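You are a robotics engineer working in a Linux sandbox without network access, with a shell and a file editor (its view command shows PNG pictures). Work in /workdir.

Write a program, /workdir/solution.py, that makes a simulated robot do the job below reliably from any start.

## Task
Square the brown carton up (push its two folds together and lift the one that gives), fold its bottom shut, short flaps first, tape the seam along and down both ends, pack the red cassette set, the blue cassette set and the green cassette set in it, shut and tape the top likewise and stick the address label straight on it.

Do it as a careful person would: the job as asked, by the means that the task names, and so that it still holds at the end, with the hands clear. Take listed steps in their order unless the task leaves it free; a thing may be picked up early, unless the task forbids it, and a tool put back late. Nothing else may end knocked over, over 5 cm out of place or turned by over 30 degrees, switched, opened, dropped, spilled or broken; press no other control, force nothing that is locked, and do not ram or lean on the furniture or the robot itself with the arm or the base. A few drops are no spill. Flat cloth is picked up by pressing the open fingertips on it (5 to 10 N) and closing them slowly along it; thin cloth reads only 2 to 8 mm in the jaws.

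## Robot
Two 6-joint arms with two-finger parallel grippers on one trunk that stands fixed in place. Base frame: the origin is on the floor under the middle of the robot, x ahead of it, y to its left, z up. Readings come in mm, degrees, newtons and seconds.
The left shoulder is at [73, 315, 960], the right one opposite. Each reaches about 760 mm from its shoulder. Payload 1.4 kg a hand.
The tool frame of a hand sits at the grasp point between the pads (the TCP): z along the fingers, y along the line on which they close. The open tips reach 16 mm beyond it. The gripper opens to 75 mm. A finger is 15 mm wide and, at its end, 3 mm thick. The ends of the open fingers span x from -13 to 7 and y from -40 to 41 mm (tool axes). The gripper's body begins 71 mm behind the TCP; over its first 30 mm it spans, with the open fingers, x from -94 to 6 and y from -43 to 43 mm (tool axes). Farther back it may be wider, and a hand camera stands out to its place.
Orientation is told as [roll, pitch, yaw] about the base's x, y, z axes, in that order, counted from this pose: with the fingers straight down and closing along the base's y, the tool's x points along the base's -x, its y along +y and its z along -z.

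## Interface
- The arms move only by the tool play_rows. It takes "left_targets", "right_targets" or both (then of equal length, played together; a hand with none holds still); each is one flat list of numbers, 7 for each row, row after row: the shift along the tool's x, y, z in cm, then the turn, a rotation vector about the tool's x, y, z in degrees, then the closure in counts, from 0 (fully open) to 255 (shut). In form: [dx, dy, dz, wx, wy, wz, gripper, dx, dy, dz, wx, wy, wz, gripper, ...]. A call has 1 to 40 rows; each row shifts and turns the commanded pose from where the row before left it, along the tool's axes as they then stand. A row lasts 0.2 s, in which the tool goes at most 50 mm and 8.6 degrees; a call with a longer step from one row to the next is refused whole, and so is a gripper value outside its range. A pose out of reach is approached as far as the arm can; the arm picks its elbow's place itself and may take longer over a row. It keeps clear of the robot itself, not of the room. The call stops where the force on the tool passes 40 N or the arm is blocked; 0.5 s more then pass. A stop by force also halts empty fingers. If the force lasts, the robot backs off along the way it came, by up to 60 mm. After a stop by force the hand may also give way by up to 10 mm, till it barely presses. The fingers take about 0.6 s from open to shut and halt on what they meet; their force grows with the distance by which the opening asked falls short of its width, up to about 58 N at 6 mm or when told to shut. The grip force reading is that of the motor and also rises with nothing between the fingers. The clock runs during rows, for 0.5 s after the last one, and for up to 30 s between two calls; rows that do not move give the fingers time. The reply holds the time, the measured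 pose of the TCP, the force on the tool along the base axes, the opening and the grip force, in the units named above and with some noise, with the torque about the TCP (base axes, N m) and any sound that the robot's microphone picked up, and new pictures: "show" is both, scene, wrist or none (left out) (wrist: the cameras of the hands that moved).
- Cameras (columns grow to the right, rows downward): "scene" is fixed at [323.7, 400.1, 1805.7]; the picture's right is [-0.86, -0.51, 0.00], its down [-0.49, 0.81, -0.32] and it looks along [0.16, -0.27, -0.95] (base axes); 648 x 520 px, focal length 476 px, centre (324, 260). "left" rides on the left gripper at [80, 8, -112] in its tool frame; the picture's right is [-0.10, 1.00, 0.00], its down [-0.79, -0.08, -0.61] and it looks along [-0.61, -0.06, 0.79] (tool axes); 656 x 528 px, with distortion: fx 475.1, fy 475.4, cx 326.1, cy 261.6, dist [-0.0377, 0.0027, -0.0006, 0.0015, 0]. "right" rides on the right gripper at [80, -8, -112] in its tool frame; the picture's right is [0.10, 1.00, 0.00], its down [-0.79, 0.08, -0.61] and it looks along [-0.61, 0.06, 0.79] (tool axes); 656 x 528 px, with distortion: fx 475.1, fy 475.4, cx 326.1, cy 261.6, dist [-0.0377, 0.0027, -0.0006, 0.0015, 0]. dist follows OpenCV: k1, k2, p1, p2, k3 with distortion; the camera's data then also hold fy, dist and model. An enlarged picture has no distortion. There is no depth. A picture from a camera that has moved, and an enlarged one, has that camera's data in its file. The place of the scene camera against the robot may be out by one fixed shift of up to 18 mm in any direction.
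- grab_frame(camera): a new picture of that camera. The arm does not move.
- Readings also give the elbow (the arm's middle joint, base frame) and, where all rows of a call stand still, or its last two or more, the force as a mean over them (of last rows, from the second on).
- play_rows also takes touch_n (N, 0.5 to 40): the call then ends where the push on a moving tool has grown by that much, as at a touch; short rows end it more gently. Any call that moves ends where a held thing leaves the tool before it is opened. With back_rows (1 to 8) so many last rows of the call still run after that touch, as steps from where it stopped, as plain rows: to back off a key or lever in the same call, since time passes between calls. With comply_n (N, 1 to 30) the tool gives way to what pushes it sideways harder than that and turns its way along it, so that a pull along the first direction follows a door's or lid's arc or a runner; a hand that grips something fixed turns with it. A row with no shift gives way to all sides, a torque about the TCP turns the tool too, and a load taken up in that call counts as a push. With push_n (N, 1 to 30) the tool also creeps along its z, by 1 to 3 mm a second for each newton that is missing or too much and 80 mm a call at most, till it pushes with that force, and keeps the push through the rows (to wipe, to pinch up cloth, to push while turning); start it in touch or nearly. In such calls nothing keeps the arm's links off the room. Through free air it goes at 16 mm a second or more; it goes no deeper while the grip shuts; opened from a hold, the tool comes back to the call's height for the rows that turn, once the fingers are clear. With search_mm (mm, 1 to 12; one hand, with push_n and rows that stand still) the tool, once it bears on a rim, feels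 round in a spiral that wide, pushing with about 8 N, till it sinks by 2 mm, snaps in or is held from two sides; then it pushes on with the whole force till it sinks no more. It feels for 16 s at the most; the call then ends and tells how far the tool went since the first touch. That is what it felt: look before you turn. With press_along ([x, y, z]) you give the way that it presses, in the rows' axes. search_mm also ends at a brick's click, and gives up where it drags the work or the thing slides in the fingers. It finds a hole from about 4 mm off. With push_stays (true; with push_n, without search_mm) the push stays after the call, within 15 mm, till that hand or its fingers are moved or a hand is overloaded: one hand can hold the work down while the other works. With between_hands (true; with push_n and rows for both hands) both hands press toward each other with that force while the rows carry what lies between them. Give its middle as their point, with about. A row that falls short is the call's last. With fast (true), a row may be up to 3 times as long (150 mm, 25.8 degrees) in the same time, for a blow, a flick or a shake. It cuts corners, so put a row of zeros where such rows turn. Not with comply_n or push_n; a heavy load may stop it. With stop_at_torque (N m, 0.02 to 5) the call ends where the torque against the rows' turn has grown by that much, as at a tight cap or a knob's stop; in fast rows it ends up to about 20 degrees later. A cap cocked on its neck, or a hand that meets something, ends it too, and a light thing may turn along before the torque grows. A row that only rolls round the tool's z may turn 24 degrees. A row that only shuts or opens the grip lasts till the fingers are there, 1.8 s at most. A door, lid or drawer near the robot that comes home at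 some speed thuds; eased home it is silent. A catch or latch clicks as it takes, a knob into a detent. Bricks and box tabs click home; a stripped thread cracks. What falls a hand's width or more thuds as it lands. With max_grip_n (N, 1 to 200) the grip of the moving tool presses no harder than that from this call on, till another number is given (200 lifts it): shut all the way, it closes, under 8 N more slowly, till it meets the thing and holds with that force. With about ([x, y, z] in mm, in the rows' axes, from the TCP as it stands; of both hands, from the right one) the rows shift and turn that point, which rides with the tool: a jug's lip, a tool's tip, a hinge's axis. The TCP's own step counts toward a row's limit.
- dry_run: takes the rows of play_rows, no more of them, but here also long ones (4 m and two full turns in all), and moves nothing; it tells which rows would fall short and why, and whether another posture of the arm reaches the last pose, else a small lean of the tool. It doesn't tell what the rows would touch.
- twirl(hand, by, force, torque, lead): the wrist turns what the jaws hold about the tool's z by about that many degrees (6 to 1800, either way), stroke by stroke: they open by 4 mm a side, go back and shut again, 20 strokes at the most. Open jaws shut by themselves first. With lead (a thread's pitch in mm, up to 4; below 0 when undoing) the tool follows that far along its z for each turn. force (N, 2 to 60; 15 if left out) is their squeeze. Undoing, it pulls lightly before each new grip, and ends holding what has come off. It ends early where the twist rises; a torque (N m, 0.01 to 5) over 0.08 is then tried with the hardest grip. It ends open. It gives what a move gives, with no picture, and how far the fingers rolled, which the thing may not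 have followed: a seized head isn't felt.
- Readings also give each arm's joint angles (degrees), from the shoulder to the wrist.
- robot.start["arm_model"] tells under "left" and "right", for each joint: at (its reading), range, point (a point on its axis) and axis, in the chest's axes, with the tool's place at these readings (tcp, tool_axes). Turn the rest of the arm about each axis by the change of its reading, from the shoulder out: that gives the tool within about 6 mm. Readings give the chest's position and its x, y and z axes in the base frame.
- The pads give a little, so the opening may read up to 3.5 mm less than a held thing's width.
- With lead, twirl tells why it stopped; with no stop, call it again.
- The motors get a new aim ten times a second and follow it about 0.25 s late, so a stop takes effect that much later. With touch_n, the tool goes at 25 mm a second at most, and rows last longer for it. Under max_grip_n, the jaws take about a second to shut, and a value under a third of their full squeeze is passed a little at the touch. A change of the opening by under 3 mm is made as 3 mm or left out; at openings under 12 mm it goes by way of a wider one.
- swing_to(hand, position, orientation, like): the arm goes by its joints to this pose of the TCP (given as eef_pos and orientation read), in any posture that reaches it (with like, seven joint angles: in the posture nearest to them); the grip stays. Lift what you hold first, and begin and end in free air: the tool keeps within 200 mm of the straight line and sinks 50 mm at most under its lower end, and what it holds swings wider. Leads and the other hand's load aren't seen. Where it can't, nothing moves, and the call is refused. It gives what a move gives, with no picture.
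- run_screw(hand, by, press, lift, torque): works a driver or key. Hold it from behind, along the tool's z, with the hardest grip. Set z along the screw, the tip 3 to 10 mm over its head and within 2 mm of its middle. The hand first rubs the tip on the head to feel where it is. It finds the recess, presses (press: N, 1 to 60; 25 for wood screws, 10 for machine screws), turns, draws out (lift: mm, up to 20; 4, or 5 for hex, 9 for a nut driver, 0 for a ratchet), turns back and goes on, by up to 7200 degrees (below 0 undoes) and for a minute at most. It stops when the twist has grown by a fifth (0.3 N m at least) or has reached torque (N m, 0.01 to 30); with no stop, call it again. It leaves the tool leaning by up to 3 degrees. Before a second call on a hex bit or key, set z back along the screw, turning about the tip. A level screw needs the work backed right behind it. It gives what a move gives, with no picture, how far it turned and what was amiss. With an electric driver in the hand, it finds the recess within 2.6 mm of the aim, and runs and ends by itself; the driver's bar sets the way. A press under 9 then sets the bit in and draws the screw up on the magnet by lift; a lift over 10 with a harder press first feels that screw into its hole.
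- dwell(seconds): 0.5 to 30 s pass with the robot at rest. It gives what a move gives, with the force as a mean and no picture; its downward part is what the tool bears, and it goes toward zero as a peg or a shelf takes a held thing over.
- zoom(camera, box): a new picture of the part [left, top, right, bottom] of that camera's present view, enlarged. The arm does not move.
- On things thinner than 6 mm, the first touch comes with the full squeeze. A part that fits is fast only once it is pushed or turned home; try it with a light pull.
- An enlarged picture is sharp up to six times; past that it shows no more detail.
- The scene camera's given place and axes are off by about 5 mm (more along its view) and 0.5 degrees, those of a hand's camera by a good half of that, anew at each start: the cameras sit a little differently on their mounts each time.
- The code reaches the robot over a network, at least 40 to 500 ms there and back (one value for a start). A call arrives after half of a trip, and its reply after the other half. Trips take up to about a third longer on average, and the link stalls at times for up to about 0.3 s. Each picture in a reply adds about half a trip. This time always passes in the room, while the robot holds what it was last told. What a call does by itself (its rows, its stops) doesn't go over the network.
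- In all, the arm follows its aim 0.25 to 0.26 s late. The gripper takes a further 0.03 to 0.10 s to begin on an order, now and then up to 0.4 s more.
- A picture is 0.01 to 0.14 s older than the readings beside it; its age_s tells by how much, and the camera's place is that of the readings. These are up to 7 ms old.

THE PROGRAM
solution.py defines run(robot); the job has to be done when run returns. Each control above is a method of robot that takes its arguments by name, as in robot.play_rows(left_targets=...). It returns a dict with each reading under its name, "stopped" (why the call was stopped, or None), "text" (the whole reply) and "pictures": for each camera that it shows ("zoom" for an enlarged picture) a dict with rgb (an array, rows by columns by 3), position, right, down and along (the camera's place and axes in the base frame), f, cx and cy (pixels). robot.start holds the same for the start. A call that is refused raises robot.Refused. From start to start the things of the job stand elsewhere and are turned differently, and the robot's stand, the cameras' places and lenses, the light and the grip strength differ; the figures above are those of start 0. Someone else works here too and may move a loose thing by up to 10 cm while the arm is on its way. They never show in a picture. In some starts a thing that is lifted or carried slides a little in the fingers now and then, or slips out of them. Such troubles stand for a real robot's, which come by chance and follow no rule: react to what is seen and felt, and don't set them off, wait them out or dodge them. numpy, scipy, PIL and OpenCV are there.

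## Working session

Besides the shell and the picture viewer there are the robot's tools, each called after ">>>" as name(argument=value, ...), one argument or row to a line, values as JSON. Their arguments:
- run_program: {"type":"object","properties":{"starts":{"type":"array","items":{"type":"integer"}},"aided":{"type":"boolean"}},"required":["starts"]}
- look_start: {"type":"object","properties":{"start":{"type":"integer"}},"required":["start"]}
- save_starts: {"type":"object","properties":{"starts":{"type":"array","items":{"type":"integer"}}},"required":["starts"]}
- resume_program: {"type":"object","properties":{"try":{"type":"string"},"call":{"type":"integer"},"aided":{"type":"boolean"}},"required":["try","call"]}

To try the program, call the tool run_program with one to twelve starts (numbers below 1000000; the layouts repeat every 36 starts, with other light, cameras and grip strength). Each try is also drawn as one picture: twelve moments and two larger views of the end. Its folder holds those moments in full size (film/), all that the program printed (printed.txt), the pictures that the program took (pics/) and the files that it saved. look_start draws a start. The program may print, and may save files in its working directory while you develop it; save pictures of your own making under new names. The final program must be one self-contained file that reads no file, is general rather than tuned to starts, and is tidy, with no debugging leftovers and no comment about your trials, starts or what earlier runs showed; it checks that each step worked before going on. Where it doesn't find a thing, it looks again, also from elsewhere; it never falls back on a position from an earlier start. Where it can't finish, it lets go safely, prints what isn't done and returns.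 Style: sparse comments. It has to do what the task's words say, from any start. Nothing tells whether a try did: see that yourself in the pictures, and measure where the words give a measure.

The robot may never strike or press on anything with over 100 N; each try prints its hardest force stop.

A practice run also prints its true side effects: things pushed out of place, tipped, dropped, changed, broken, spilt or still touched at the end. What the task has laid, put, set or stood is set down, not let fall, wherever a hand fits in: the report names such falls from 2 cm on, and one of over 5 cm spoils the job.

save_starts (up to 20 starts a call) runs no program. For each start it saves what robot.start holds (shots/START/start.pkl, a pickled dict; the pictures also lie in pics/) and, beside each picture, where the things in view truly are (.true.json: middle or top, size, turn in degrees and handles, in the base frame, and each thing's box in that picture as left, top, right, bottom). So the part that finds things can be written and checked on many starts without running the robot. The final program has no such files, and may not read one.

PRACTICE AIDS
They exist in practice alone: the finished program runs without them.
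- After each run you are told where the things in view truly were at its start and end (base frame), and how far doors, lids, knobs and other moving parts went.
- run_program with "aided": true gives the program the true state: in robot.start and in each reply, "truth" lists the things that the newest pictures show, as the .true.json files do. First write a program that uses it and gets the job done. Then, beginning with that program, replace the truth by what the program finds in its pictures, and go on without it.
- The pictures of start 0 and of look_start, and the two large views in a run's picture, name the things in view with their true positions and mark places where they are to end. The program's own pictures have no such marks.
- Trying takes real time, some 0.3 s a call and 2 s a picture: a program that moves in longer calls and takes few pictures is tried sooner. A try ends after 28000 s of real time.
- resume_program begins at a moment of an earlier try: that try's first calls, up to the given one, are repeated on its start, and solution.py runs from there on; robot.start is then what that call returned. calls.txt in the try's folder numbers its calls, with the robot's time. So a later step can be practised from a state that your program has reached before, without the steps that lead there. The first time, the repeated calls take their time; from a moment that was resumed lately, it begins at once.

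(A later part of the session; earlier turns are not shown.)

```bash
cd /workdir && cat src/label.py
```

```text
# The near finger's pad against the label's overhanging edge: how far ahead of and above that edge's place, and the opening.
LIFT = ((4, 1, 75), (5.5, 8, 75), (8.5, 15, 75), (13, 20, 75), (15, 22, 60), (17, 23, 45), (18, 24, 30), (19, 25, 15), (20, 26, 0))
PEEL = np.array([(2, 15), (8, 30), (25, 55), (50, 80), (50, 110)])
SHEET = np.column_stack([Z, X, Y])


def shut_box(x, y, yaw):
    return Carton((x, y, TABLE + 50), yaw, folds=[90] * 4, under=[90] * 4)


def label_grip(label, bend, skew, flip):
    """The near finger turns the label's overhanging end up, and the far one then closes on it.

    Returns the hand's path, and where the peeled label's middle and axes will be in its frame."""
    u, v = heading(label[2]), heading(label[2] + 90)
    R = rot(u, -bend) @ frame(v * cos(skew) - u * sin(skew), Z * flip)
    axes, shallow = R.T @ rot(u, -bend - 6) @ rot(Z, label[2]), max(0, 22 - 75 * cos(bend))
    edge = vec(*label[:2], TABLE + 75) - v * LABEL[1] / 2 - R[:, 2] * shallow
    path = [(edge + v * ahead + Z * up + R[:, 1] * flip * width / 2, R, counts(width)) for ahead, up, width in ((-5 - 20 * cos(bend), 0, 75), *LIFT)]
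    return path, (axes[:, 1] * (LABEL[1] / 2 + shallow), axes)


def peeling(label, pose):
    return [(pose[0] + heading(label[2] + 90) * ahead + Z * up, pose[1]) for ahead, up in PEEL]


def peeling_score(b, grip):
    path = label_grip(b.label, *grip)[0]
    (p, R, _), around = path[0], b.blocks('feeder', 'carton')
    stages = (75, [p + Z * 45, p, path[1][0]]), (15, [pose[0] for pose in path[-2:] + peeling(b.label, path[-1])[1::2]])
    return min(b.a.score('right', np.array([ps]), repeated(R[None], len(ps)), width, around, [b.things['feeder']], False)[0] for width, ps in stages)


def laying_plan(a, box, held, blocks):
    """The label's free end meets the top first; the hand then sinks round it and draws back from under it.

    Returns the score, the hand's poses and the place where the label comes to lie."""
    (middle, axes), options = held, []
    free = (middle - TIP) @ axes[:, 1] + LABEL[1] / 2
    root = middle + axes[:, 1] * (LABEL[1] / 2 - free)
    for turn, side, tilt in itertools.product((-90, 90), (-24, 24), (40, 45, 50)):
        lying_axes, place = box.axes @ rot(Z, turn), box.at(0, side, DEPTH / 2 + 1.5)
        arc = [(free * cos(t) - 0.08 * (tilt - t), free * sin(t)) for t in np.linspace(tilt, 5, 9)]
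        way = [np.add(arc[0], (0, 28)), *arc, np.add(arc[-1], (30, 6)), np.add(arc[-1], (60, 36))]
        R = lying_axes @ rot(X, -tilt) @ axes.T
        ps = np.array([place + lying_axes[:, 1] * (LABEL[1] / 2 - back) + Z * up - R @ root for back, up in way])
        score = a.score('right', ps[None], repeated(R[None], len(ps)), 10, blocks, [box.body(False)], False)[0]
        options.append((min(score, 8) - (tilt - 40) / 5, [(p, R) for p in ps], (place, lying_axes)))
    return max(options, key=lambda option: option[0])


def label_again(b, views):
    others = b.solids('feeder')
    pose = best_fit(lambda k: [label_sheet(*k)], [b.label], (4, 4, 2), views, 'paper', others, 4, least=0.7)
    return find_label(views, b.table, others) if pose is None else pose


def best_label_grip(b, box):
    """A grip that peels the label and can lay it on the carton, and its score."""
    grips = sorted(itertools.product((66, 72, 77, 81), (0, -15, 15, -30, 30), (1, -1)), key=lambda g: g[0] + abs(g[1]) / 3)
    layable = lambda grip: laying_plan(b.a, box, label_grip(b.label, *grip)[1], b.blocks('carton'))[0]
    grip, score = first_good(grips, (lambda grip: peeling_score(b, grip), layable), 6)
    note('label grip', grip, score)
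    return grip, score


def peel_label(b):
    """Peels the label off its feeder; returns where it should be in the hand's frame."""
    a = b.a
    for _ in range(5):
        old, grip = b.label, best_label_grip(b, b.box)[0]
        p, R, a.closure['right'] = label_grip(old, *grip)[0][0]
        a.reach('right', p + Z * 45, R, b.blocks())
        a.level('right')
        pose = label_again(b, [b.e.hand('right'), b.e.scene(p, 380)])
        note('label', old, pose, [(t['centre'], t['yaw']) for t in thing('address label')])
        b.set_label(b.search('label', lambda views: label_again(b, views), p, ['right']) if pose is None else pose)
        if pose is None or norm(b.label - old) > 10:
            continue
        path, held = label_grip(b.label, *grip)
        a.move('right', *path[0][:2], speed=8)
        a.settle('right', path[0][0], np.zeros(3))
        path = [(p + a.aim['right'][0] - path[0][0], R, closure) for p, R, closure in path]
        lspy(b, 'open')
        a.play({'right': [pose for pose in path[1:5] for _ in range(3)]})
        lspy(b, 'raised')
        a.play({'right': [pose for pose in path[5:] for _ in range(3)] + path[-1:] * 4}, max_grip_n=25)
        lspy(b, 'pinched')
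        a.play({'right': through([a.aim['right'], *peeling(b.label, a.aim['right'])], 6)})
        lspy(b, 'peeled')
        a.shift('right', Y * 90 + Z * 20)
        if FAKE or best_fit(lambda k: [label_sheet(*k)], [b.label], (3, 3, 2), [b.e.scene(path[0][0], 380)], 'paper', (), 4, least=0.7) is None:
            return held
    raise Trouble('the label does not come off its feeder')


def label_in_hand(b, held, views):
    """Where the views show the label in the hand's frame, or None."""
    p, R = b.a.pose('right')
    moved = lambda k: (held[0] + held[1] @ k[:3], held[1] @ from_rotvec(k[3:]))
    shape = lambda k: [Block(p + R @ moved(k)[0], R @ moved(k)[1] @ SHEET, (0.2, *LABEL))]
    k = best_fit(shape, [np.zeros(6)], (4, 5, 3, 4, 2, 3), views, 'paper', (), 4, least=0.6)
    note('in hand', k, SUPPORT[0], None if k is None else shape(k)[0].middle, [(t['centre'], t['yaw'], t['tilt']) for t in thing('address label')])
    return None if k is None else moved(k)


def lay_label(b, held):
    """Sticks the held label on the carton's top; returns its place there."""
    a, seen = b.a, None
    for attempt in range(4):
        score, poses, place = laying_plan(a, b.box, held, b.blocks('carton'))
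        note('lay', score, poses[0][0], poses[0][1][:, 2])
        corners = held[0] + np.array(list(itertools.product((-30, 30), (0, 48), (0,)))) @ held[1].T
        a.hold('right', np.column_stack([corners, np.full(4, 12)]))
        a.reach('right', *poses[0], b.blocks())
        a.level('right')
        a.hold('right', None)
        old, views = b.box, b.views(place[0] + Z * 30, ['left'], ((25, 55, 330), (0, 70, 380))[attempt % 2], 340)
        found = b.find_box(views, [old], (5, 3, 0.3, 0.1))
        b.set_box(b.see_box((5, 3, 0.3, 0.1)) if found is None else found[0])
        if norm(b.box.middle - old.middle) > 12 or b.box.axes[:, 0] @ old.axes[:, 0] < cos(6):
            continue
        seen = label_in_hand(b, held, views)
        if seen is not None:
            break
    a.park('left', b.blocks())
    score, poses, place = laying_plan(a, b.box, seen or held, b.blocks('carton'))
    a.move('right', *poses[0])
    a.level('right')
    lspy(b, 'hover')
    a.play({'right': through(poses[:-2], 4)})
    lspy(b, 'down')
    a.grip('right', 10)
    a.play({'right': glide(*poses[-3:-1], 3) + glide(*poses[-2:], 8)})
    lspy(b, 'laid')
    return place


def press_label(b, place):
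    """Dabs the label down with the shut right hand."""
    a, (middle, axes) = b.a, place
    spots = [middle + axes @ vec(x * (-1) ** i, y, 0) for i, y in enumerate((48, 24, 0, -24, -48)) for x in (-27, 0, 27)]
    leans, tips = hands(range(-30, 61, 30), (10, 25, 35), (0, -45, 45)), np.array([spots[0] + Z * 25, *spots, spots[-1] + Z * 50])
    scores, _, Rs = tip_plan(a, 'right', tips, leans, b.blocks('carton'), [b.box.body(False)], other=True)
    R = Rs[np.argmax(np.minimum(scores, 9) - Rs[:, 0, 2, 2]), 0]
    a.closure['right'] = 255
    a.reach('right', tips[0] - R @ TIP, R, b.blocks())
    path = []
    for spot in spots:
        over, on = (spot + Z * 9 - R @ TIP, R), braced('right', spot - Z * 2 - R @ TIP, R, -Z * 7)
        path += [over, over, *glide(over, on, 5), on, on, over, over]
    a.play({'right': path})
    a.shift('right', Z * 50)


def label_askew(b, place):
    """By how many degrees the label lies askew on the carton; None if it is not to be seen there."""
    views = b.views(place[0], ['left'], (0, 70, 380), 340)
    found = b.find_box(views, [b.box], (3, 2, 0.3, 0.1))
    box = b.box if found is None else found[0]
    guess = *place[0][:2], bearing(place[1][:, 0])
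    pose = best_fit(lambda k: [label_sheet(*k, place[0][2] - TABLE)], [guess], (8, 8, 5), views, 'paper', (), 4, least=0.7)
    note('label lies', pose, guess, SUPPORT[0], box.middle, bearing(box.axes[:, 0]), [(t['centre'], t['yaw'], t['tilt']) for t in thing('address label')])
    return None if pose is None else abs(wrap(pose[2] - bearing(box.axes[:, 0]), 90))


def stick_label(b):
    a, blocks = b.a, b.blocks('carton')
    if best_label_grip(b, b.box)[1] < 2:
        held = label_grip(b.label, *best_label_grip(b, shut_box(*b.turning))[0])[1]
        layable = lambda box: laying_plan(a, box, held, blocks)[0]
        spots = (shut_box(*place) for place in np.linspace(place_of(b.box), b.turning + (20, -20, 20), 7))
        bring_box(b, first_good(spots, (layable, lambda box: carrying_plan(a, box, place_of(box), 0, blocks)[0]), 7)[0], lambda box: layable(box) > 5)
    a.park('left', b.blocks())
    place = lay_label(b, peel_label(b))
    press_label(b, place)
    a.park('right', b.blocks())
    askew = label_askew(b, place)
    if askew is None or askew > 8:
        raise Trouble('the label does not lie straight on the carton')
```

```bash
cd /workdir && cat src/main.py src/bench.py src/erect.py
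```

```text
def work_spot(b, height, under):
    """Where the standing carton is best folded and taped."""
    a, blocks = b.a, b.blocks('carton', *ORDER)
    places = sorted(itertools.product(range(410, 561, 15), range(-150, 101, 20), range(-55, -14, 5)),
                    key=lambda p: norm(vec(p[0] - 485, p[1] + 50, (p[2] + 40) * 4)))

    def room(box):
        rim = outline(Block((*box.middle[:2], TABLE + 30), box.axes, box.body().size))
        return min(inside(b.table, rim).min() - 10, gap(rim, blocks[1:]) - 25)

    spot, score = first_good((Carton((x, y, TABLE + height), yaw, under=[under] * 4) for x, y, yaw in places),
                             (room, lambda box: taping_plan(a, box, b.blocks('carton', 'gun', *ORDER))[0], lambda box: first_plan(a, box, blocks)[0] + 4,
                              lambda box: straddle_plan(a, box, blocks)[0] + 1, lambda box: pressing_plan(a, box, blocks)[0] + 1,
                              lambda box: squaring_plan(a, box.but(shear=72), box, 140, blocks)[0] + 3 if under == 0 else 8), 8)
    note('spot', score, place_of(spot))
    return spot


def plan_work(b):
    b.spot, b.turning = work_spot(b, 119, 0), turning_place(b)
    b.opening = opening_place(b)


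def shut_top(b):
    b.spot = work_spot(b, 50, 90)
    shut(b)


STEPS = (('find the things', Bench.take_stock), ('find room to work', plan_work), ('make room', make_room),
         ('open the carton', open_carton), ('stand it up', stand_up), ('square it', square), ('fold the bottom shut', shut),
         ('tape the bottom', tape), ('turn it over', turn_over), ('pack it', pack), ('fold the top shut', shut_top),
         ('tape the top', tape), ('stick the label on', stick_label))


def let_go(b):
    """Sets down what the hands hold, takes them off the carton and parks them."""
    a = b.a
    for side in SIDES:
        if side == 'right' and a.weight[side] is not None:
            a.shift(side, Z * 60)
            put_gun_back(b)
        if a.load[side] is not None:
            a.feel(side, -Z, 220)
            a.hold(side, None)
        a.move(side, *a.pose(side))
        if a.point(side)[2] < TABLE + 250:
            a.grip(side, min(75, a.opening(side) + 12))
            a.shift(side, Z * 20 - a.aim[side][1][:, 2] * 60, speed=12)
    for side in SIDES:
        a.park(side, b.blocks())


def look_again(b):
    if b.box is not None and is_lying(b.box):
        see_lying(b, b.box.shear, 2, 30, 60)
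    elif b.box is not None:
        b.see_box((12, 6, 4, 10))


def attempt(b, *actions):
    """Does the actions in turn; returns what went wrong, or None."""
    try:
        for action in actions:
            action(b)
    except (Trouble, b.a.robot.Refused) as trouble:
        note('TROUBLE', repr(trouble), ' '.join(f.name for f in traceback.extract_tb(trouble.__traceback__)[1:]))
        return trouble
    return None


def run(robot):
    b = Bench(robot)
    for i, (_, step) in enumerate(STEPS):
        trouble = attempt(b, step)
        for last in (False, False, True):
            if trouble is None:
                break
            attempt(b, let_go)
            if last:
                print(f'Stopped because {trouble}. Not done: ' + '; '.join(name for name, _ in STEPS[i:]))
                return
            trouble = attempt(b, look_again, step)
    print('The carton is packed, taped and labelled.')
ORDER = ('red', 'blue', 'green')
SIGHTS = ((0, 50, 430), (25, 68, 520), (-25, 38, 480), (0, 78, 600))


class Bench:
    """The robot and what it knows of the things on the table."""

    def __init__(self, robot):
        self.a = Arms(robot)
        self.e = Eyes(self.a)
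        self.things, self.packed = {}, []
        self.table = self.box = self.gun = self.label = self.opening = self.spot = self.turning = None

    def blocks(self, *without):
        return [TABLE_TOP] + [block for name, block in self.things.items() if not name.startswith(without)]

    def solids(self, *without):
        """What may stand between a camera and a thing."""
        return [Block(b.middle, b.axes, b.size * 0.85) for b in self.blocks(*without)[1:]]

    def set_box(self, box):
        self.box, self.things['carton'] = box, box.body()

    def set_gun(self, pose):
        self.gun = pose
        for name, middle, size in (('gun', (66, 0, 29), (178, 128, 58)), ('gun handle', (-88, -20, 25), (136, 34, 50))):
            self.things[name] = Block(vec(*pose[:2], TABLE) + rot(Z, pose[2]) @ middle, pose[2], size)

    def set_label(self, pose):
        middle = vec(*pose[:2], TABLE + 38) + 14 * heading(pose[2] + 90)
        self.label, self.things['feeder'] = pose, Block(middle, pose[2], (122, 144, 76))

    def views(self, target, sides=SIDES, sight=SIGHTS[0], size=420.0):
        turn, dip, distance = sight
        for side in sides:
            self.e.aim(side, target, self.blocks(), bearing(target - FOOT[side]) + (10 + turn) * SIGN[side], dip, distance)
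        return [self.e.hand(side) for side in sides] + [self.e.scene(target, size)]

    def search(self, name, find, target, sides=SIDES):
        """Looks toward the target from one place after another until find makes the thing out."""
        for turn, sight in enumerate(SIGHTS):
            found = find(self.views(target, sides, sight, 420 + 150 * turn))
            if found is not None:
                return found
        raise Trouble(f'the {name} is not to be seen')

    def find_box(self, views, guesses, loose):
        """The opened carton, in the likeliest of the guessed states, and how far it seems to stand over the table.

        loose tells how far its place, its turn, its shear and its flaps may be out."""
        others, found = self.solids('carton'), []
        for anywhere, guess in itertools.product((False, True), guesses):
            if found and (found[-1][0] > 0.9 or anywhere and guess is guesses[0] and max(f[0] for f in found) > 0.72):
                break
            for box in elsewhere(views, guess, others) if anywhere else [guess]:
                model = lambda k: box.but(middle=box.middle + k[:3], axes=rot(Z, k[3]) @ box.axes, shear=box.shear + k[4], folds=box.folds + k[5:])
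                sigma = np.r_[loose[0], loose[0], 3, loose[1:3], np.where(box.folds == 90, 0.1, loose[3])]
                k, support, _ = fit(lambda k: model(k).plates(), np.zeros(9), sigma, views, 'card', others, 10)
                found.append((support, model(k * (np.arange(9) != 2)), k[2]))
        support, box, lift = max(found, key=lambda f: f[0])
        note('  lift', lift, [f[0] * 100 for f in found])
        return (box, lift) if support > 0.66 else None

    def see_box(self, loose=(6, 3, 0.5, 3), guesses=()):
        """Finds the carton again, as it was last or as in one of the guesses."""
        box, lift = self.search('carton', lambda views: self.find_box(views, [self.box, *guesses], loose), self.box.middle)
        self.e.shift(-0.6 * lift * Z, [self.e.whole])
        self.set_box(box)
        spy(self, 'seen')
        return box

    def box_moved(self, sides=SIDES):
        """With hands about to touch the carton: whether it is no longer where it was seen. If so, they back off."""
        a, box = self.a, self.box
        views = [self.e.hand(s) for s in sides] + [self.e.scene(box.middle, 520)]
        model = lambda k: box.but(middle=box.middle + k[:3], axes=rot(Z, k[3]) @ box.axes).plates()
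        off, support, length = fit(model, (0, 0, 0, 0), (4, 4, 2, 1.5), views, 'card', self.solids('carton'), 10)
        note('moved?', off, support * 100, length)
        moved = length > 100 and (support < 0.5 or norm(off * (1, 1, 0, 1)) > 8)
        if moved:
            a.play({s: glide(a.aim[s], (a.aim[s][0] + Z * 40, a.aim[s][1])) for s in sides})
        return moved

    def take_stock(self):
        views, marks = self.e.survey()
        self.table, self.things['leaflet'] = find_table(views), find_leaflet(marks)
        behind, room = self.solids(), Block((600, 0, TABLE), 0, (1200, 2400, 190))

        def found(name, find):
            for x, y in ((350, 300), (350, -300), (550, 450), (550, -450), (450, 0), (450, 0)):
                pose = find()
                if pose is not None:
                    return pose
                side = 'left' if y >= 0 else 'right'
                views.append(self.e.look(side, vec(x, y, TABLE), self.blocks() + [room], 0, 75, 560))
            raise Trouble(f'the {name} is not to be seen')

        flat = found('carton', lambda: find_flat(views, behind))
        self.set_gun(found('tape gun', lambda: find_gun(views, behind)))
        sets = [found(f'{c} cassette set', lambda: find_cassette(views, c, behind, self.blocks())) for c in ORDER]
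        self.e.shift(-Z * np.mean([flat[3], np.median(sets, 0)[3] - 1]), views)
        self.set_box(lying(*flat[:3]))
        self.set_label(found('label', lambda: find_label(views, self.table, behind)))
        self.things.update({c: cassette(*pose[:3]) for c, pose in zip(ORDER, sets)})
def approach(ps, Rs, backs=(60, 30, 0)):
    """The poses by which the hand comes in along its fingers to the first pose of each path."""
    return ps[:, :1] - np.outer(backs, (1, 1, 1)) * Rs[:, :1, :, 2], repeated(Rs[:, 0], len(backs))


def best_path(plan):
    return [x[np.argmax(plan[0])] for x in plan]


def standing_plan(a, box, spot, blocks):
    """Score, path and hand for pinching the lying carton's upper bottom flap, turning it up and taking it over spot."""
    flap, t, options = (1, 1), np.linspace(0, 1, 25), []
    pitch, on = np.minimum(90, 144 * t), np.clip(1.5 * t - 0.4, 0, 1)
    middles = box.middle + np.outer(on, spot.middle - box.middle)
    middles[:, 2] = TABLE + 74 * cos(pitch) + 120 * sin(pitch) + np.minimum(25, 100 * t)
    along, lean, roll = np.array(list(itertools.product((-50, -25, 0, 25, 50), range(-50, 51, 10), (90, -90))), float).T
    for side, bend in itertools.product(SIDES, (25, 35)):
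        swing = wrap(bearing(spot.axes[:, 0]) - bearing(box.axes[:, 0]) + 90 + 90 * SIGN[side])
        track = [box.but(middle=m, axes=R) for m, R in zip(middles, rot(Z, swing * on) @ rot(box.axes[:, 0], -pitch) @ box.axes)]
        bends = np.minimum(0, pitch - bend)
        ps = np.stack([c.on_flap(flap, angle, 44, along) for c, angle in zip(track, bends)], 1)
        Rs = np.array([c.flap_axes(flap, angle) for c, angle in zip(track, bends)]) @ (rot(X, 180 + lean) @ rot(Z, roll))[:, None]
        score = np.minimum.reduce([a.score(side, ps[:, ::3], Rs[:, ::3], 10, blocks, other=False),
                                   a.score(side, *approach(ps, Rs), 75, blocks + [box.flap(f) for f in FLAPS if f != flap], other=False) + 3,
                                   a.score(side, *approach(ps[:, ::-1], Rs[:, ::-1], (50, 0)), 40, blocks, other=False) + 3])
        options.append((*best_path((np.minimum(score, 10) - np.abs(along) / 25 - bend / 10 + 2.5, ps, Rs)), side))
    return max(options, key=lambda option: option[0])


def is_lying(box):
    return box.axes[2, 1] > 0.7


def stand_up(b):
    """Stands the tube on its top flaps at the work spot."""
    a = b.a
    for _ in range(5):
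        if not is_lying(b.box):
            return
        if b.box.shear < 45:
            open_carton(b)
        box, tube = b.box, b.spot.but(shear=b.box.shear - 4)
        score, ps, Rs, side = standing_plan(a, box, b.spot, b.blocks('carton'))
        note('stand', score, side, ps[0], Rs[0][:, 2])
        if score < -3:
            bring_carton(b)
            continue
        a.park(OTHER[side], b.blocks())
        a.closure[side] = 0
        a.travel(side, ps[0] - Rs[0][:, 2] * 70, Rs[0], b.blocks())
        if b.box_moved([side]):
            see_lying(b, box.shear)
            continue
        a.move(side, ps[0], Rs[0], speed=15)
        a.grip(side, 0, max_grip_n=30)
        spy(b, 'pinched')
        try:
            a.play({side: through(list(zip(ps, Rs)))})
            spy(b, 'turned')
            a.shift(side, -Z * 6, speed=3)
            a.feel(side, -Z, 30)
        except Slipped:
            pass
        a.grip(side, 40)
        a.shift(side, -a.aim[side][1][:, 2] * 60)
        b.set_box(tube)
        if not b.see_box((12, 6, 7, 6), [box, lying(*flat_pose(box), 30)]).axes[2, 2] > 0.7:
            see_lying(b, b.box.shear)
    raise Trouble('the carton does not get stood up')


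def squaring_plan(a, box, goal, far, blocks):
    """Both hands on the long flaps: they take the tube to the goal and shear it to far and back to square."""
    track = [box] + [box.but(middle=p, axes=R) for p, R in glide((box.middle, box.axes), (goal.middle, goal.axes), 15, 4)]
    if far:
        track += [track[-1].but(shear=angle) for angle in (*np.linspace(box.shear, far, 13)[1:], *[far] * 12, *np.linspace(far, 90, 11))]
    along, lean, roll = np.array(list(itertools.product((-50, -25, 0, 25, 50), range(-50, 51, 10), (90, -90))), float).T
    plans = {}
    for side, flap in zip(SIDES, LONG):
        bends = np.r_[box.folds[FLAPS.index(flap)], np.zeros(len(track) - 1)]
        ps = np.stack([c.on_flap(flap, angle, 46, along) for c, angle in zip(track, bends)], 1)
        Rs = np.array([c.flap_axes(flap, angle) for c, angle in zip(track, bends)]) @ (rot(X, 180 + lean) @ rot(Z, roll))[:, None]
        score = np.minimum(a.score(side, ps[:, ::3], Rs[:, ::3], 10, blocks, other=False),
                           a.score(side, *approach(ps, Rs), 40, blocks + [box.flap(f) for f in SHORT], other=False))
        Rs = Rs[:, [0, *range(len(track)), -1]]
        ps = np.hstack([ps[:, :1] - 60 * Rs[:, :1, :, 2], ps, ps[:, -1:] - 60 * Rs[:, -1:, :, 2]])
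        plans[side] = score - np.abs(along) / 50, ps, Rs
    return a.pair(plans, (36, 36), 40)


def square(b):
    """Works the standing tube's creases until it stays square, at the work spot."""
    a, over = b.a, {1: 140.0, -1: 46.0}
    for _ in range(5):
        box = b.box
        way = 1 if box.shear < 90 else -1
        off = abs(box.shear - 90) > 4.5 and box.under.max() < 45
        if not off and at_spot(box, b.spot):
            return
        goals = [box.but(middle=p, axes=R) for p, R in glide((box.middle, box.axes), (b.spot.middle, b.spot.axes), steps=3)[::-1]]
        plan = lambda goal: squaring_plan(a, box, goal, over[way] if off else None, b.blocks('carton'))
        goal = first_good(goals, [lambda goal: plan(goal)[0]], 2)[0]
        score, plans = plan(goal)
        note('square', score, box.shear, over[way])
        a.travel_both({s: (ps[0], Rs[0]) for s, (ps, Rs) in plans.items()}, (38, 38), parts(b))
        if b.box_moved():
            b.see_box((12, 6, 3, 4))
            continue
        a.play({s: glide(a.aim[s], (ps[1], Rs[1]), 15) + [(ps[1], Rs[1], 255)] for s, (ps, Rs) in plans.items()}, max_grip_n=30)
        spy(b, 'pinched')
        a.play({s: list(zip(ps, Rs))[1:-1] for s, (ps, Rs) in plans.items()})
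        spy(b, 'sheared')
        a.play({s: [(ps[-2], Rs[-2], counts(36))] + glide(a.aim[s], (ps[-1], Rs[-1]), 15) for s, (ps, Rs) in plans.items()})
        b.set_box(goal.but(shear=90 if off else box.shear))
        over[way] += off * np.clip(90 - b.see_box((6, 4, 6, 4)).shear, -10, 10)
    if abs(b.box.shear - 90) > 8:
        raise Trouble('the carton does not stay square')


def at_spot(box, spot):
    return norm((box.middle - spot.middle)[:2]) < 14 and box.axes[:, 0] @ spot.axes[:, 0] > cos(6)
```

```bash
cd /workdir && cat src/motion.py
```

```text
class Trouble(Exception):
    """A step did not work."""


class Blocked(Trouble):
    """An arm was stopped on its way."""


class Slipped(Trouble):
    """A held thing has left the fingers."""


def glide(a, b, speed=30.0, turn=6.0, about=None, steps=None):
    """Poses along the straight way from pose a to pose b; about is the tool point that goes straight."""
    about = np.zeros(3) if about is None else about
    w = rotvec(a[1].T @ b[1])
    pa, pb = a[0] + a[1] @ about, b[0] + b[1] @ about
    far = max(np.linalg.norm(pb - pa), np.linalg.norm(b[0] - a[0]))
    n = steps or int(max(1, np.ceil(far / speed), np.ceil(np.linalg.norm(w) / turn)))
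    path = []
    for t in np.arange(1, n + 1) / n:
        R = a[1] @ from_rotvec(w * t)
        path.append((pa + (pb - pa) * t - R @ about, R))
    return path


def through(stops, speed=30.0, turn=6.0, about=None):
    return [pose for ends in zip(stops, stops[1:]) for pose in glide(*ends, speed, turn, about)]


def holding(pose, grip):
    return pose[0] + pose[1] @ grip[0], pose[1] @ grip[1]


def repeated(Rs, count):
    return np.repeat(Rs[:, None], count, 1)


def first_good(options, tests, enough):
    """The first option that scores enough in all the tests, else the one that does best; and its score."""
    chosen, best = None, -np.inf
    for option in options:
        score = enough
        for test in tests:
            if score > best:
                score = min(score, test(option))
        if score > best:
            chosen, best = option, score
        if best >= enough:
            break
    return chosen, best


def counts(width):
    return int(np.clip(255 * (1 - width / 75), 0, 255))


class Arms:
    """Keeps the commanded poses of both hands and plays paths on them."""

    def __init__(self, robot):
        self.robot = robot
        self.reply = robot.start
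        self.trim = {s: np.zeros(6) for s in SIDES}
        self.weight = {s: None for s in SIDES}
        self.aim = {s: self.pose(s) for s in SIDES}
        self.command = {s: self.told(s) for s in SIDES}
        self.closure = {s: 0 if self.opening(s) > 70 else 255 for s in SIDES}
        self.load = {s: None for s in SIDES}
        self.random = np.random.default_rng(0)
        self.heard = []

    def resume(self):
        """Takes the hands' aims from where they are."""
        self.aim = {s: self.pose(s) for s in SIDES}

    def told(self, side):
        return np.array(self.reply[side + '_eef_pos']), from_rpy(self.reply[side + '_orientation'])

    def joints(self, side):
        """The true angles of the joints."""
        q = read_joints(side, *self.told(side)) + ZERO[side]
        return q + droop(side, q, self.weight[side])

    def pose(self, side):
        return forward(side, self.joints(side))[:2]

    def opening(self, side):
        return self.reply[side + '_opening']

    def force(self, side):
        return np.array(self.reply.get(side + '_mean force', self.reply[side + '_wrist_force']))

    def borne(self, side, p, R, *closure):
        """The pose to ask for so that the hand with its load comes to (p, R)."""
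        q = inverse(side, p, R)[0]
        sag = 0 if self.weight[side] is None else yielding(side, q, *self.weight[side])
        return *read_pose(side, q - droop(side, q, self.weight[side]) - ZERO[side] + sag + self.trim[side]), *closure

    def rows(self, side, path):
        p0, R0 = self.command[side]
        rows = []
        for p, R, *closure in path:
            if closure:
                self.closure[side] = closure[0]
            rows += [*(R0.T @ (p - p0) / 10), *rotvec(R0.T @ R), self.closure[side]]
            p0, R0 = p, R
        return [float(v) for v in rows]

    def refine(self, paths):
        """Splits the steps that are too long for one row."""
        fine, last = {s: [] for s in paths}, dict(self.command)
        for row in zip(*paths.values()):
            steps = max(len(glide(last[s], pose, 48, 8.3)) for s, pose in zip(paths, row))
            for s, pose in zip(paths, row):
                fine[s] += glide(last[s], pose, steps=steps)[:-1] + [pose]
                last[s] = pose
        return fine

    def play(self, paths, **options):
        """Plays {side: poses} together; returns why it stopped early, or None."""
        count = max(len(p) for p in paths.values())
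        paths = {s: list(p) + [p[-1] if p else self.aim[s]] * (count - len(p)) for s, p in paths.items()}
        fine = self.refine({s: [self.borne(s, *pose) for pose in p] for s, p in paths.items()})
        self.heard = []
        for first in range(0, len(next(iter(fine.values()))), 40):
            part = {s: p[first:first + 40] for s, p in fine.items()}
            targets = {s + '_targets': self.rows(s, p) for s, p in part.items()}
            self.reply = self.robot.play_rows(**targets, **options)
            self.heard += re.findall(r'\w+', ' '.join(re.findall('heard:(.*)', self.reply['text'])))
            short = re.findall(r'short by ([\d.]+) mm and ([\d.]+) degrees', self.reply['text'])
            amiss = 'would meet' in self.reply['text'] or any(float(far) > 6 or float(turn) > 3 for far, turn in short)
            stopped = self.reply['stopped'] or (amiss and 'out of reach')
            for s, p in part.items():
                self.command[s] = self.told(s) if stopped else p[-1][:2]
                self.aim[s] = self.pose(s) if stopped else paths[s][-1][:2]
            if self.reply['stopped']:
                self.command = {s: self.told(s) for s in SIDES}
            if 'out of reach' in self.reply['text']: note('REACH', self.reply['text'].partition('out of reach')[2][:260].replace('\n', ' '))
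            if stopped:
                note('STOP', self.reply['time'], self.reply['stopped'])
                if 'left the tool' in stopped:
                    raise Slipped('a thing keeps slipping out of the fingers')
                return stopped
        return None

    def follow(self, side, path, **options):
        """Plays a path through free air, and makes up for it if the arm then stands off its aim."""
        self.trim[side] = np.zeros(6)
        stopped = self.play({side: path}, **options)
        if not stopped and np.abs(self.posture(side) - self.joints(side)).max() > (1.6 if self.weight[side] is None else 4):
            note('resync', side, self.posture(side) - self.joints(side))
            self.command[side] = self.borne(side, *self.pose(side))
            stopped = self.play({side: path[-1:] * 2})
        return stopped

    def level(self, side):
        """In free air: trims the joints until they read as they are meant to."""
        for _ in range(2):
            self.trim[side] = self.trim[side] + self.posture(side) - self.joints(side)
            self.play({side: [self.aim[side]] * 2})

    def move(self, side, p, R=None, speed=30.0, turn=6.0, about=None, rest=0, **options):
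        goal = (np.array(p, float), self.aim[side][1] if R is None else R)
        return self.play({side: glide(self.aim[side], goal, speed, turn, about) + [goal] * rest}, **options)

    def shift(self, side, d, **options):
        return self.move(side, self.aim[side][0] + d, **options)

    def grip(self, side, width, **options):
        self.closure[side] = counts(width)
        self.play({side: [self.aim[side]]}, **options)
        return self.opening(side)

    def hold(self, side, balls, weight=0.0, at=None):
        """Notes what the hand carries: balls round it, and its weight and where that acts, in the tool's axes."""
        self.load[side], self.weight[side] = balls, (Z * weight, at) if weight else None

    def posture(self, side):
        return inverse(side, *self.aim[side])[0]

    def width(self, side):
        return max(self.opening(side), 75 * (1 - self.closure[side] / 255))

    def balls(self, side):
        return arm_balls(side, self.posture(side), self.width(side), self.load[side])

    def clearance(self, side, q, blocks, other=True):
        balls = arm_balls(side, q, self.width(side), self.load[side])
        clear = np.minimum(gap(balls, blocks), gap(balls[..., 4:, :], ROBOT_BODY))
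        return np.minimum(clear, gap_between(balls, self.balls(OTHER[side]))) if other else clear

    def route(self, side, goal, blocks, margin=25.0):
        """Postures from here to the goal between which the joints can turn evenly without a knock."""
        start = self.posture(side)
        ends = np.clip(self.clearance(side, np.array([start, goal]), blocks) - 3, -50, margin)
        tcp = forward(side, np.array([start, goal]))[0]

        def free(a, b):
            q = np.linspace(a, b, int(np.abs(a - b).max() / 2.5) + 2)
            p = forward(side, q)[0]
            need = np.minimum(margin, (ends + 0.2 * norm(p[:, None] - tcp)).min(-1))
            return (self.clearance(side, q, blocks) >= need).all()

        if free(start, goal):
            return [start, goal]
        trees = [[start]], [[goal]]
        for pose, tree in zip((self.aim[side], forward(side, goal)), trees):
            for d in (Z * 60, Z * 150, pose[1][:, 2] * -80, pose[1][:, 2] * -80 + Z * 80):
                q, room = inverse(side, pose[0] + d, pose[1])
                if room > 1 and free(tree[0][0], q):
                    tree.append([tree[0][0], q])
        pairs = sorted(itertools.product(*trees), key=lambda t: len(t[0]) + len(t[1]))
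        for a, b in pairs:
            if free(a[-1], b[-1]):
                return a + b[::-1]
        for attempt in range(400):
            q = (start + goal) / 2 + vec(0, -20, -10, 0, 0, 0) + self.random.normal(0, 12 + attempt / 10, 6)
            q = np.clip(q, LIMITS[:, 0] + 8, LIMITS[:, 1] - 8)
            q[2] = max(q[2], 35)
            if self.clearance(side, q, blocks) < margin or norm(inverse(side, *forward(side, q)[:2])[0] - q) > 1:
                continue
            reached = []
            for tree in trees:
                branch = next((b for b in tree[:12] if free(b[-1], q)), None)
                if branch is not None:
                    reached.append(branch)
                    tree.append(branch + [q])
            if len(reached) == 2:
                return reached[0] + [q] + reached[1][::-1]
        raise Trouble(f'no free way for the {side} arm')

    def travel_path(self, side, p, R, blocks, speed=42.0, turn=7.5, margin=25.0):
        goal, room = inverse(side, np.array(p, float), R)
        if room < 0 or self.clearance(side, goal, blocks) < -3:
            raise Trouble(f'the {side} arm cannot get to its place')
        stops = self.route(side, goal, blocks, margin)
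        q = np.concatenate([np.linspace(a, b, 60) for a, b in zip(stops, stops[1:])])
        ps, Rs, _ = forward(side, q)
        cost = np.maximum.reduce([norm(np.diff(ps, axis=0)) / speed, np.abs(np.diff(q, axis=0)).max(-1) / 12,
                                  norm(rotvec(np.swapaxes(Rs[:-1], 1, 2) @ Rs[1:])) / turn])
        cost = np.concatenate([[0], np.cumsum(cost + 1e-6)])
        at = np.linspace(0, cost[-1], int(cost[-1]) + 2)[1:]
        at = np.insert(at, -1, at[-1] - 0.3 * at[0])
        return list(zip(*forward(side, np.column_stack([np.interp(at, cost, j) for j in q.T]))[:2]))

    def travel(self, side, p, R, blocks, speed=42.0, turn=7.5, margin=25.0, **options):
        return self.follow(side, self.travel_path(side, p, R, blocks, speed, turn, margin), **options)

    def reach(self, side, p, R, blocks):
        """Travels to a pose, with the other arm parked if it is in the way."""
        try:
            path = self.travel_path(side, p, R, blocks)
        except Trouble:
            self.park(OTHER[side], blocks)
            path = self.travel_path(side, p, R, blocks)
        return self.follow(side, path)

    def score(self, side, p, R, width, blocks, touched=(), other=True, load=None):
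        """How good paths (last but one axis of p) are: joint room and clearance, capped where ample."""
        q, room = inverse(side, p, R)
        score = np.minimum(room.min(-1), 15) - 30 * (np.abs(np.diff(q, axis=-2)) > 120).any((-1, -2))
        for part in np.array_split(np.flatnonzero(score > 0), 1 + room.size // 400):
            balls = arm_balls(side, q[part], width, load)
            clear = np.minimum(gap(balls, blocks), gap(balls[..., 4:, :], ROBOT_BODY))
            clear = np.minimum(clear, gap(arm_balls(side, q[part], width, tips=False), touched) + 6)
            if other:
                clear = np.minimum(clear, gap_between(balls, self.balls(OTHER[side])) - 4)
            score[part] = np.minimum(score[part], clear.min(-1) * 0.75)
        return score

    def pair(self, plans, widths=(0, 0), count=30):
        """Of each hand's (scores, positions, axes), the best two paths on which the arms stay apart, and their score."""
        tops = [np.argsort(-plans[s][0])[:count] for s in SIDES]
        moments = np.unique(np.r_[1, np.linspace(0, plans['left'][1].shape[1] - 1, 7)].astype(int))
        left, right = (arm_balls(s, inverse(s, *(x[top][:, moments] for x in plans[s][1:]))[0], width)
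                       for s, top, width in zip(SIDES, tops, widths))
        apart = np.array([gap_between(balls, right).min(-1) for balls in left])
        scores = [plans[s][0][top] for s, top in zip(SIDES, tops)]
        total = np.minimum(np.minimum.outer(*scores), (apart - 6) / 2)
        best = np.unravel_index(np.argmax(total + 0.05 * np.add.outer(*scores)), total.shape)
        return total[best], {s: (plans[s][1][top[i]], plans[s][2][top[i]]) for s, top, i in zip(SIDES, tops, best)}

    def lag(self, side, at=TIP):
        (p, R), (aim, axes) = self.pose(side), self.aim[side]
        return aim + axes @ at - p - R @ at

    def feel(self, side, way, far, step=5.0, at=TIP):
        """Creeps along way until the tool's point at stays behind; returns where that point is, or None."""
        free = self.lag(side, at) @ way
        for _ in range(int(np.ceil(far / step))):
            self.shift(side, way * step, speed=step / 2)
            if self.reply['stopped'] or self.lag(side, at) @ way - free > 2.5:
                p, R = self.pose(side)
                return p + R @ at
        return None

    def park(self, side, blocks):
        self.travel(side, *forward(side, vec(-40, -5, 88, 75, 90, 0))[:2], blocks)

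    def point(self, side, at=TIP):
        p, R = self.pose(side)
        return p + R @ at

    def settle(self, side, goal, at=TIP, within=0.8, mask=1.0):
        """Corrects the command until the tool's point at reads as goal."""
        for _ in range(4):
            miss = (goal - self.point(side, at)) * mask
            if norm(miss) < within:
                break
            self.shift(side, miss * min(1.0, 8 / norm(miss)), speed=4)

    def travel_both(self, goals, widths, blocks):
        """Brings both hands to their goals, one after the other, in an order that leaves room."""
        self.closure = {s: counts(width) for s, width in zip(SIDES, widths)}
        if any(self.opening(s) > width + 10 for s, width in zip(SIDES, widths)):
            self.play({s: [self.aim[s]] for s in SIDES})
        for first in (*SIDES, None):
            if first is None:
                first = 'left'
                self.park('right', blocks)
            home = self.aim[first]
            try:
                path = self.travel_path(first, *goals[first], blocks)
                self.aim[first] = goals[first]
                self.travel_path(OTHER[first], *goals[OTHER[first]], blocks)
            except Trouble:
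                continue
            finally:
                self.aim[first] = home
            self.follow(first, path)
            return self.travel(OTHER[first], *goals[OTHER[first]], blocks)
        raise Trouble('the arms cannot both get to their places')
```

```bash
cd /workdir && cat src/carry.py src/box.py
```

```text
LEANS = 0, 11, -11, 22, -22


def cassette_grips(shifts, tilts=(0, 7, 14, 25)):
    """The tool's poses in a cassette set's frame."""
    grips = list(itertools.product(shifts, sorted({*tilts, *(-t for t in tilts)}), (1, -1)))
    return (np.array([vec(shift, 0, 26) for shift, _, _ in grips]),
            np.array([frame(vec(sin(tilt), 0, -cos(tilt)), Y * flip) for _, tilt, flip in grips]))


def leaning(grips, lean):
    """The grips with the fingers leaning across the set, which tilts into line with them as they close."""
    return grips[0] - vec(0, 14 * sin(lean), 17 * abs(sin(lean))), rot(X, lean) @ grips[1]


def from_above(thing, grips, way):
    ps = thing.middle + grips[0] @ thing.axes.T
    return ps[:, None] + way, repeated(thing.axes @ grips[1], len(way))


def putting_scores(a, goal, grips, way, obstacles):
    return a.score('left', *from_above(goal, grips, way), 46, obstacles, other=False)


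def taking_scores(b, colour, grips, leans=LEANS):
    way, around = np.outer((0, 30, 70), Z), b.blocks(colour)
    return np.array([b.a.score('left', *from_above(b.things[colour], leaning(grips, lean), way), 56 + abs(lean) / 2, around, other=False)
                     for lean in leans])


def cassette_again(b, colour, views):
    """Where a cassette set stands now, first sought where it stood."""
    old, others = b.things[colour], b.solids(colour)
    guess = *old.middle[:2], bearing(old.axes[:, 0]), 0
    pose = best_fit(lambda k: [cassette(*k)], [guess], (5, 5, 4, 1), views, colour, others, 6, least=0.65)
    return find_cassette(views, colour, others, b.blocks('carton', 'feeder', *ORDER)) if pose is None else pose


def glance(b):
    """Notes where the cassette sets, the gun and the feeder are if the fixed camera shows them elsewhere."""
    views = [b.e.scene(vec(470, y, TABLE), 600) for y in (300, -300)]
    for colour in (c for c in ORDER if c in b.things):
        pose = cassette_again(b, colour, views)
        if pose is not None and norm(pose[:2] - b.things[colour].middle[:2]) > 15:
            note('glance', colour, b.things[colour].middle, pose)
            b.things[colour] = cassette(*pose[:3])
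    for again, old, keep in ((gun_again, b.gun, b.set_gun), (label_again, b.label, b.set_label)):
        pose = again(b, views)
        if pose is not None and 15 < norm(pose[:2] - old[:2]) < 130:
            note('glance', old, pose)
            keep(pose)


def pick_cassette(b, colour, goals, way, obstacles, grips):
    """Grips a cassette set so that it can be set down at one of the goals; returns that goal and the grip, or None."""
    a, putting = b.a, np.array([putting_scores(b.a, g, grips, way, obstacles) for g in goals])[:, None]
    awkward = 6 * np.abs(grips[1][:, 0, 2]) + np.abs(grips[0][:, 0]) / 6 + np.abs(LEANS)[:, None] / 2.5
    for _ in range(5):
        thing, scores = b.things[colour], np.minimum(taking_scores(b, colour, grips), putting)
        table = np.minimum(scores, 7) * 3 - awkward - 0.3 * np.arange(len(goals))[:, None, None]
        g, i, k = np.unravel_index(np.argmax(table), table.shape)
        note('pick', colour, g, LEANS[i], grips[0][k], grips[1][k][:, 2], scores[g, i, k], goals[g].middle[:2])
        if scores[g, i, k] < -1:
            return None
        grip, width = (grips[0][k], grips[1][k]), 56 + abs(LEANS[i]) / 2
        p, R = holding((thing.middle, thing.axes), leaning(grip, LEANS[i]))
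        a.closure['left'] = counts(width)
        a.reach('left', p + Z * 70, R, b.blocks())
        pose = cassette_again(b, colour, [b.e.hand('left'), b.e.scene(thing.middle, 380)])
        if pose is None:
            pose = b.search(f'{colour} cassette set', lambda views: cassette_again(b, colour, views), thing.middle, ['left'])
            b.things[colour] = cassette(*pose[:3])
            continue
        now = b.things[colour] = cassette(*pose[:2], bearing(thing.axes[:, 0]) + wrap(pose[2] - bearing(thing.axes[:, 0]), 180))
        if norm(now.middle - thing.middle) > 12 or now.axes[:, 0] @ thing.axes[:, 0] < cos(10):
            continue
        p, R = holding((now.middle, now.axes), leaning(grip, LEANS[i]))
        a.move('left', p + Z * 45, R)
        if not a.move('left', p, speed=12) and 30 < a.grip('left', 0, max_grip_n=14) < 42 + abs(LEANS[i]) / 1.5:
            centres = (np.array(list(itertools.product((-40, 0, 40), (0,), (-18, 18)))) - grip[0]) @ grip[1]
            a.hold('left', np.column_stack([centres, np.full(6, 22)]), 1.7, -grip[0] @ grip[1])
            return goals[g], grip
        a.grip('left', width)
        a.move('left', p + Z * 70, R)
    raise Trouble(f'the {colour} cassette set could not be gripped')


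def move_cassette(b, colour, goals, way, obstacles, grips):
    """Carries a cassette set to one of the goals, to which way leads down; returns False if no grip serves."""
    a = b.a
    for _ in range(4):
        picked = pick_cassette(b, colour, goals, way, obstacles, grips)
        if picked is None:
            return False
        goal, grip = picked
        p, R = holding((goal.middle, goal.axes), grip)
        stops = [(p + offset, R) for offset in way]
        try:
            a.shift('left', Z * 30, speed=10)
            a.travel('left', *stops[0], b.blocks(colour), margin=14)
            a.level('left')
            a.play({'left': through(stops[:-1], 16) + glide(stops[-2], (p - Z * 2, R), 4)})
            note('put', a.lag('left'), a.opening('left'), a.reply['left_grasp_force'])
            b.things[colour] = goal
        except Slipped:
            b.things[colour] = cassette(*a.point('left')[:2], bearing(a.pose('left')[1] @ grip[1][0]))
        a.hold('left', None)
        a.grip('left', 47)
        if b.things[colour] is goal:
            a.play({'left': through(stops[::-1], 22)})
            return True
        a.move('left', vec(*a.aim['left'][0][:2], stops[0][0][2]), speed=20)
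        b.things[colour] = cassette(*b.search(f'{colour} cassette set', lambda v: cassette_again(b, colour, v), b.things[colour].middle, ['left'])[:3])
    raise Trouble(f'the {colour} cassette set keeps slipping')


def floor_taken(blocks, plans=()):
    """The cells of the table that the blocks take, and the hands where their plans bring them as low as a cassette set."""
    taken = np.any([block.distance(GROUND + Z * (block.middle[2] - TABLE)) < 0 for block in blocks], 0).astype(np.uint8)
    for plan in plans:
        for side, path in plan.items():
            balls = arm_balls(side, inverse(side, *path)[0], 48).reshape(-1, 4)
            for *centre, radius in balls[balls[:, 2] - balls[:, 3] < TABLE + CASSETTE[2] + 12]:
                cv2.circle(taken, [int(i) for i in cells(vec(*centre))[::-1]], int(radius / CELL + 0.5), 1, -1)
    return taken > 0


def cells(points):
    index = np.clip(np.rint((points - GROUND[0, 0])[..., :2] / CELL).astype(int), 0, np.subtract(GROUND.shape[:2], 1))
    return index[..., 0], index[..., 1]


def room_from(taken, outlines):
    return ndimage.distance_transform_edt(~taken, CELL)[cells(outlines[..., :3])].min(-1)


def parking_places(b, taken):
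    """Free places at which the left hand can set a cassette set down and pick it up again, and their outlines."""
    grid = itertools.product(np.arange(b.table[0] + 32, 660, 20), np.arange(-100, 780, 20), range(0, 180, 30))
    places = [cassette(*pose) for pose in grid]
    outlines, reach = np.array([outline(p) for p in places]), np.array([p.middle - FOOT['left'] for p in places]) * (1, 1, 0)
    radial = np.abs((unit(reach) * [p.axes[:, 0] for p in places]).sum(1))
    free = ((room_from(taken, outlines) > 22) & (gap(outlines, b.blocks(*ORDER)[1:]) > 36) & (inside(b.table, outlines, (12, 18)).min(-1) > 0)
            & (norm(reach) > 235) & (norm(reach) < 495 + 65 * radial))
    return [p for p, ok in zip(places, free) if ok], outlines[free]


def clear_away(b, taken, wanted=None, also=()):
    """Sets the cassette sets that stand on taken cells down elsewhere, and off the wanted cells if it can be.

    Returns whether any was moved."""
    waiting = [c for c in ORDER if c in b.things]
    todo = sorted((c for c in waiting if c in also or room_from(taken, outline(b.things[c])) < 10), key=lambda c: -b.things[c].middle[1])
    if not todo:
        return False
    b.a.park('right', b.blocks())
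    places, outlines = parking_places(b, taken)
    apart = lambda blocks: gap(outlines, blocks) > 27
    lasting = room_from(taken if wanted is None else wanted, outlines) > 22
    for _ in range(8):
        colour, old = todo[0], b.things[todo[0]]
        free = np.flatnonzero(apart([b.things[c] for c in waiting if c != colour]))
        left = apart([b.things[c] for c in waiting if c not in todo]) * (1 + 3 * lasting) * (len(todo) > 1)
        cost = [norm(places[i].middle - old.middle) / 400 - 2 * lasting[i] - 3 * left @ apart([places[i]]) / (left.sum() + 1) for i in free]
        best = free[np.argsort(cost)]
        goals = [turned for i in (*best[:8], *best[8::9][:8]) for turned in either_way(places[i])]
        note('clear', colour, todo, len(places), len(free), lasting[free].sum())
        if goals and move_cassette(b, colour, goals, np.outer((65, 12, 0), Z), b.blocks(colour), cassette_grips((0, -25, 25), (0, 12, 25, 38, 50))):
            todo.pop(0)
        else:
            todo = [c for c in waiting if c not in todo] + todo[1:] + todo[:1]
        if not todo:
            return True
    raise Trouble('there is no room for the cassette sets')


def either_way(block):
    return [Block(block.middle, rot(Z, turn) @ block.axes, block.size) for turn in (0, 180)]
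LENGTH, WIDTH, DEPTH, FLAP = 200.0, 140.0, 96.0, 72.0
SHORT, LONG = [(0, 1), (0, -1)], [(1, 1), (1, -1)]
FLAPS = SHORT + LONG
CASSETTE = vec(112, 37, 72)


class Carton:
    """The carton: its middle, its axes (along its length, across it, out of the end being worked on),
    the angle between its walls and the angles by which the flaps of that end and of the other are folded in."""

    def __init__(self, middle, axes, shear=90.0, folds=(0, 0, 0, 0), under=(0, 0, 0, 0)):
        self.middle, self.shear = np.array(middle, float), shear
        self.axes = rot(Z, axes) if np.isscalar(axes) else axes
        self.folds, self.under = np.array(folds, float), np.array(under, float)

    def but(self, **changes):
        return Carton(**{**vars(self), **changes})

    def at(self, *local):
        return self.middle + self.axes @ vec(*local)

    def wall(self, flap):
        """The middle of a wall (axis, sign) and its outward normal."""
        (axis, sign), c, s = flap, cos(self.shear), sin(self.shear)
        out = self.axes @ (Y if axis else vec(s, -c, 0)) * sign
        return self.at(*(vec(c, s, 0) * WIDTH if axis else X * LENGTH) * sign / 2) + 2 * out, out

    def flap_axes(self, flap, angle, end=1):
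        """Outward, along the crease and toward the free edge, for a flap folded in by angle."""
        out, up = self.wall(flap)[1], self.axes[:, 2] * end
        crease = np.cross(up, out)
        return rot(crease, -np.asarray(angle, float)) @ np.column_stack([out, crease, up])

    def on_flap(self, flap, angle, radius, along=0.0, off=0.0, end=1):
        hinge = self.wall(flap)[0] + self.axes[:, 2] * (44, 48)[flap[0]] * end
        local = np.stack(np.broadcast_arrays(off, along, radius), -1)[..., None]
        return hinge + (self.flap_axes(flap, angle, end) @ local)[..., 0]

    def flap(self, flap, angle=None, end=1):
        angle = (self.folds if end > 0 else self.under)[FLAPS.index(flap)] if angle is None else angle
        middle = self.on_flap(flap, angle, FLAP / 2, end=end)
        return Block(middle[..., None, :] if np.ndim(angle) else middle, self.flap_axes(flap, angle, end), (3, (134, 196)[flap[0]], FLAP))

    def walls(self):
        return [Block(self.wall(f)[0], self.flap_axes(f, 0), ((3, WIDTH, 88), (3, LENGTH, DEPTH))[f[0]]) for f in FLAPS]

    def plates(self):
        return self.walls() + [self.flap(f, end=end) for end in (1, -1) for f in FLAPS]

    def body(self, flaps=True):
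        """A block round the carton, with or without the flaps of the end being worked on."""
        above, below = (FLAP * max(cos(f.min()), 0.03) for f in (self.folds if flaps else vec(90), self.under))
        size = LENGTH + 8 + WIDTH * abs(cos(self.shear)), WIDTH * sin(self.shear) + 8, DEPTH + above + below
        return Block(self.at(0, 0, (above - below) / 2), self.axes, size)


def lying(x, y, yaw, shear=2.0, lift=0.0):
    """The carton on its front wall, whose middle is at (x, y), with its bottom as the end being worked on."""
    u = heading(yaw)
    middle = vec(x, y, TABLE + lift + 3.7 + WIDTH / 2 * sin(shear)) + u * WIDTH / 2 * cos(shear)
    return Carton(middle, np.column_stack([u, Z, np.cross(u, Z)]), shear)


def cassette(x, y, yaw, lift=0.0):
    return Block((x, y, TABLE + lift + CASSETTE[2] / 2), yaw, CASSETTE)
```

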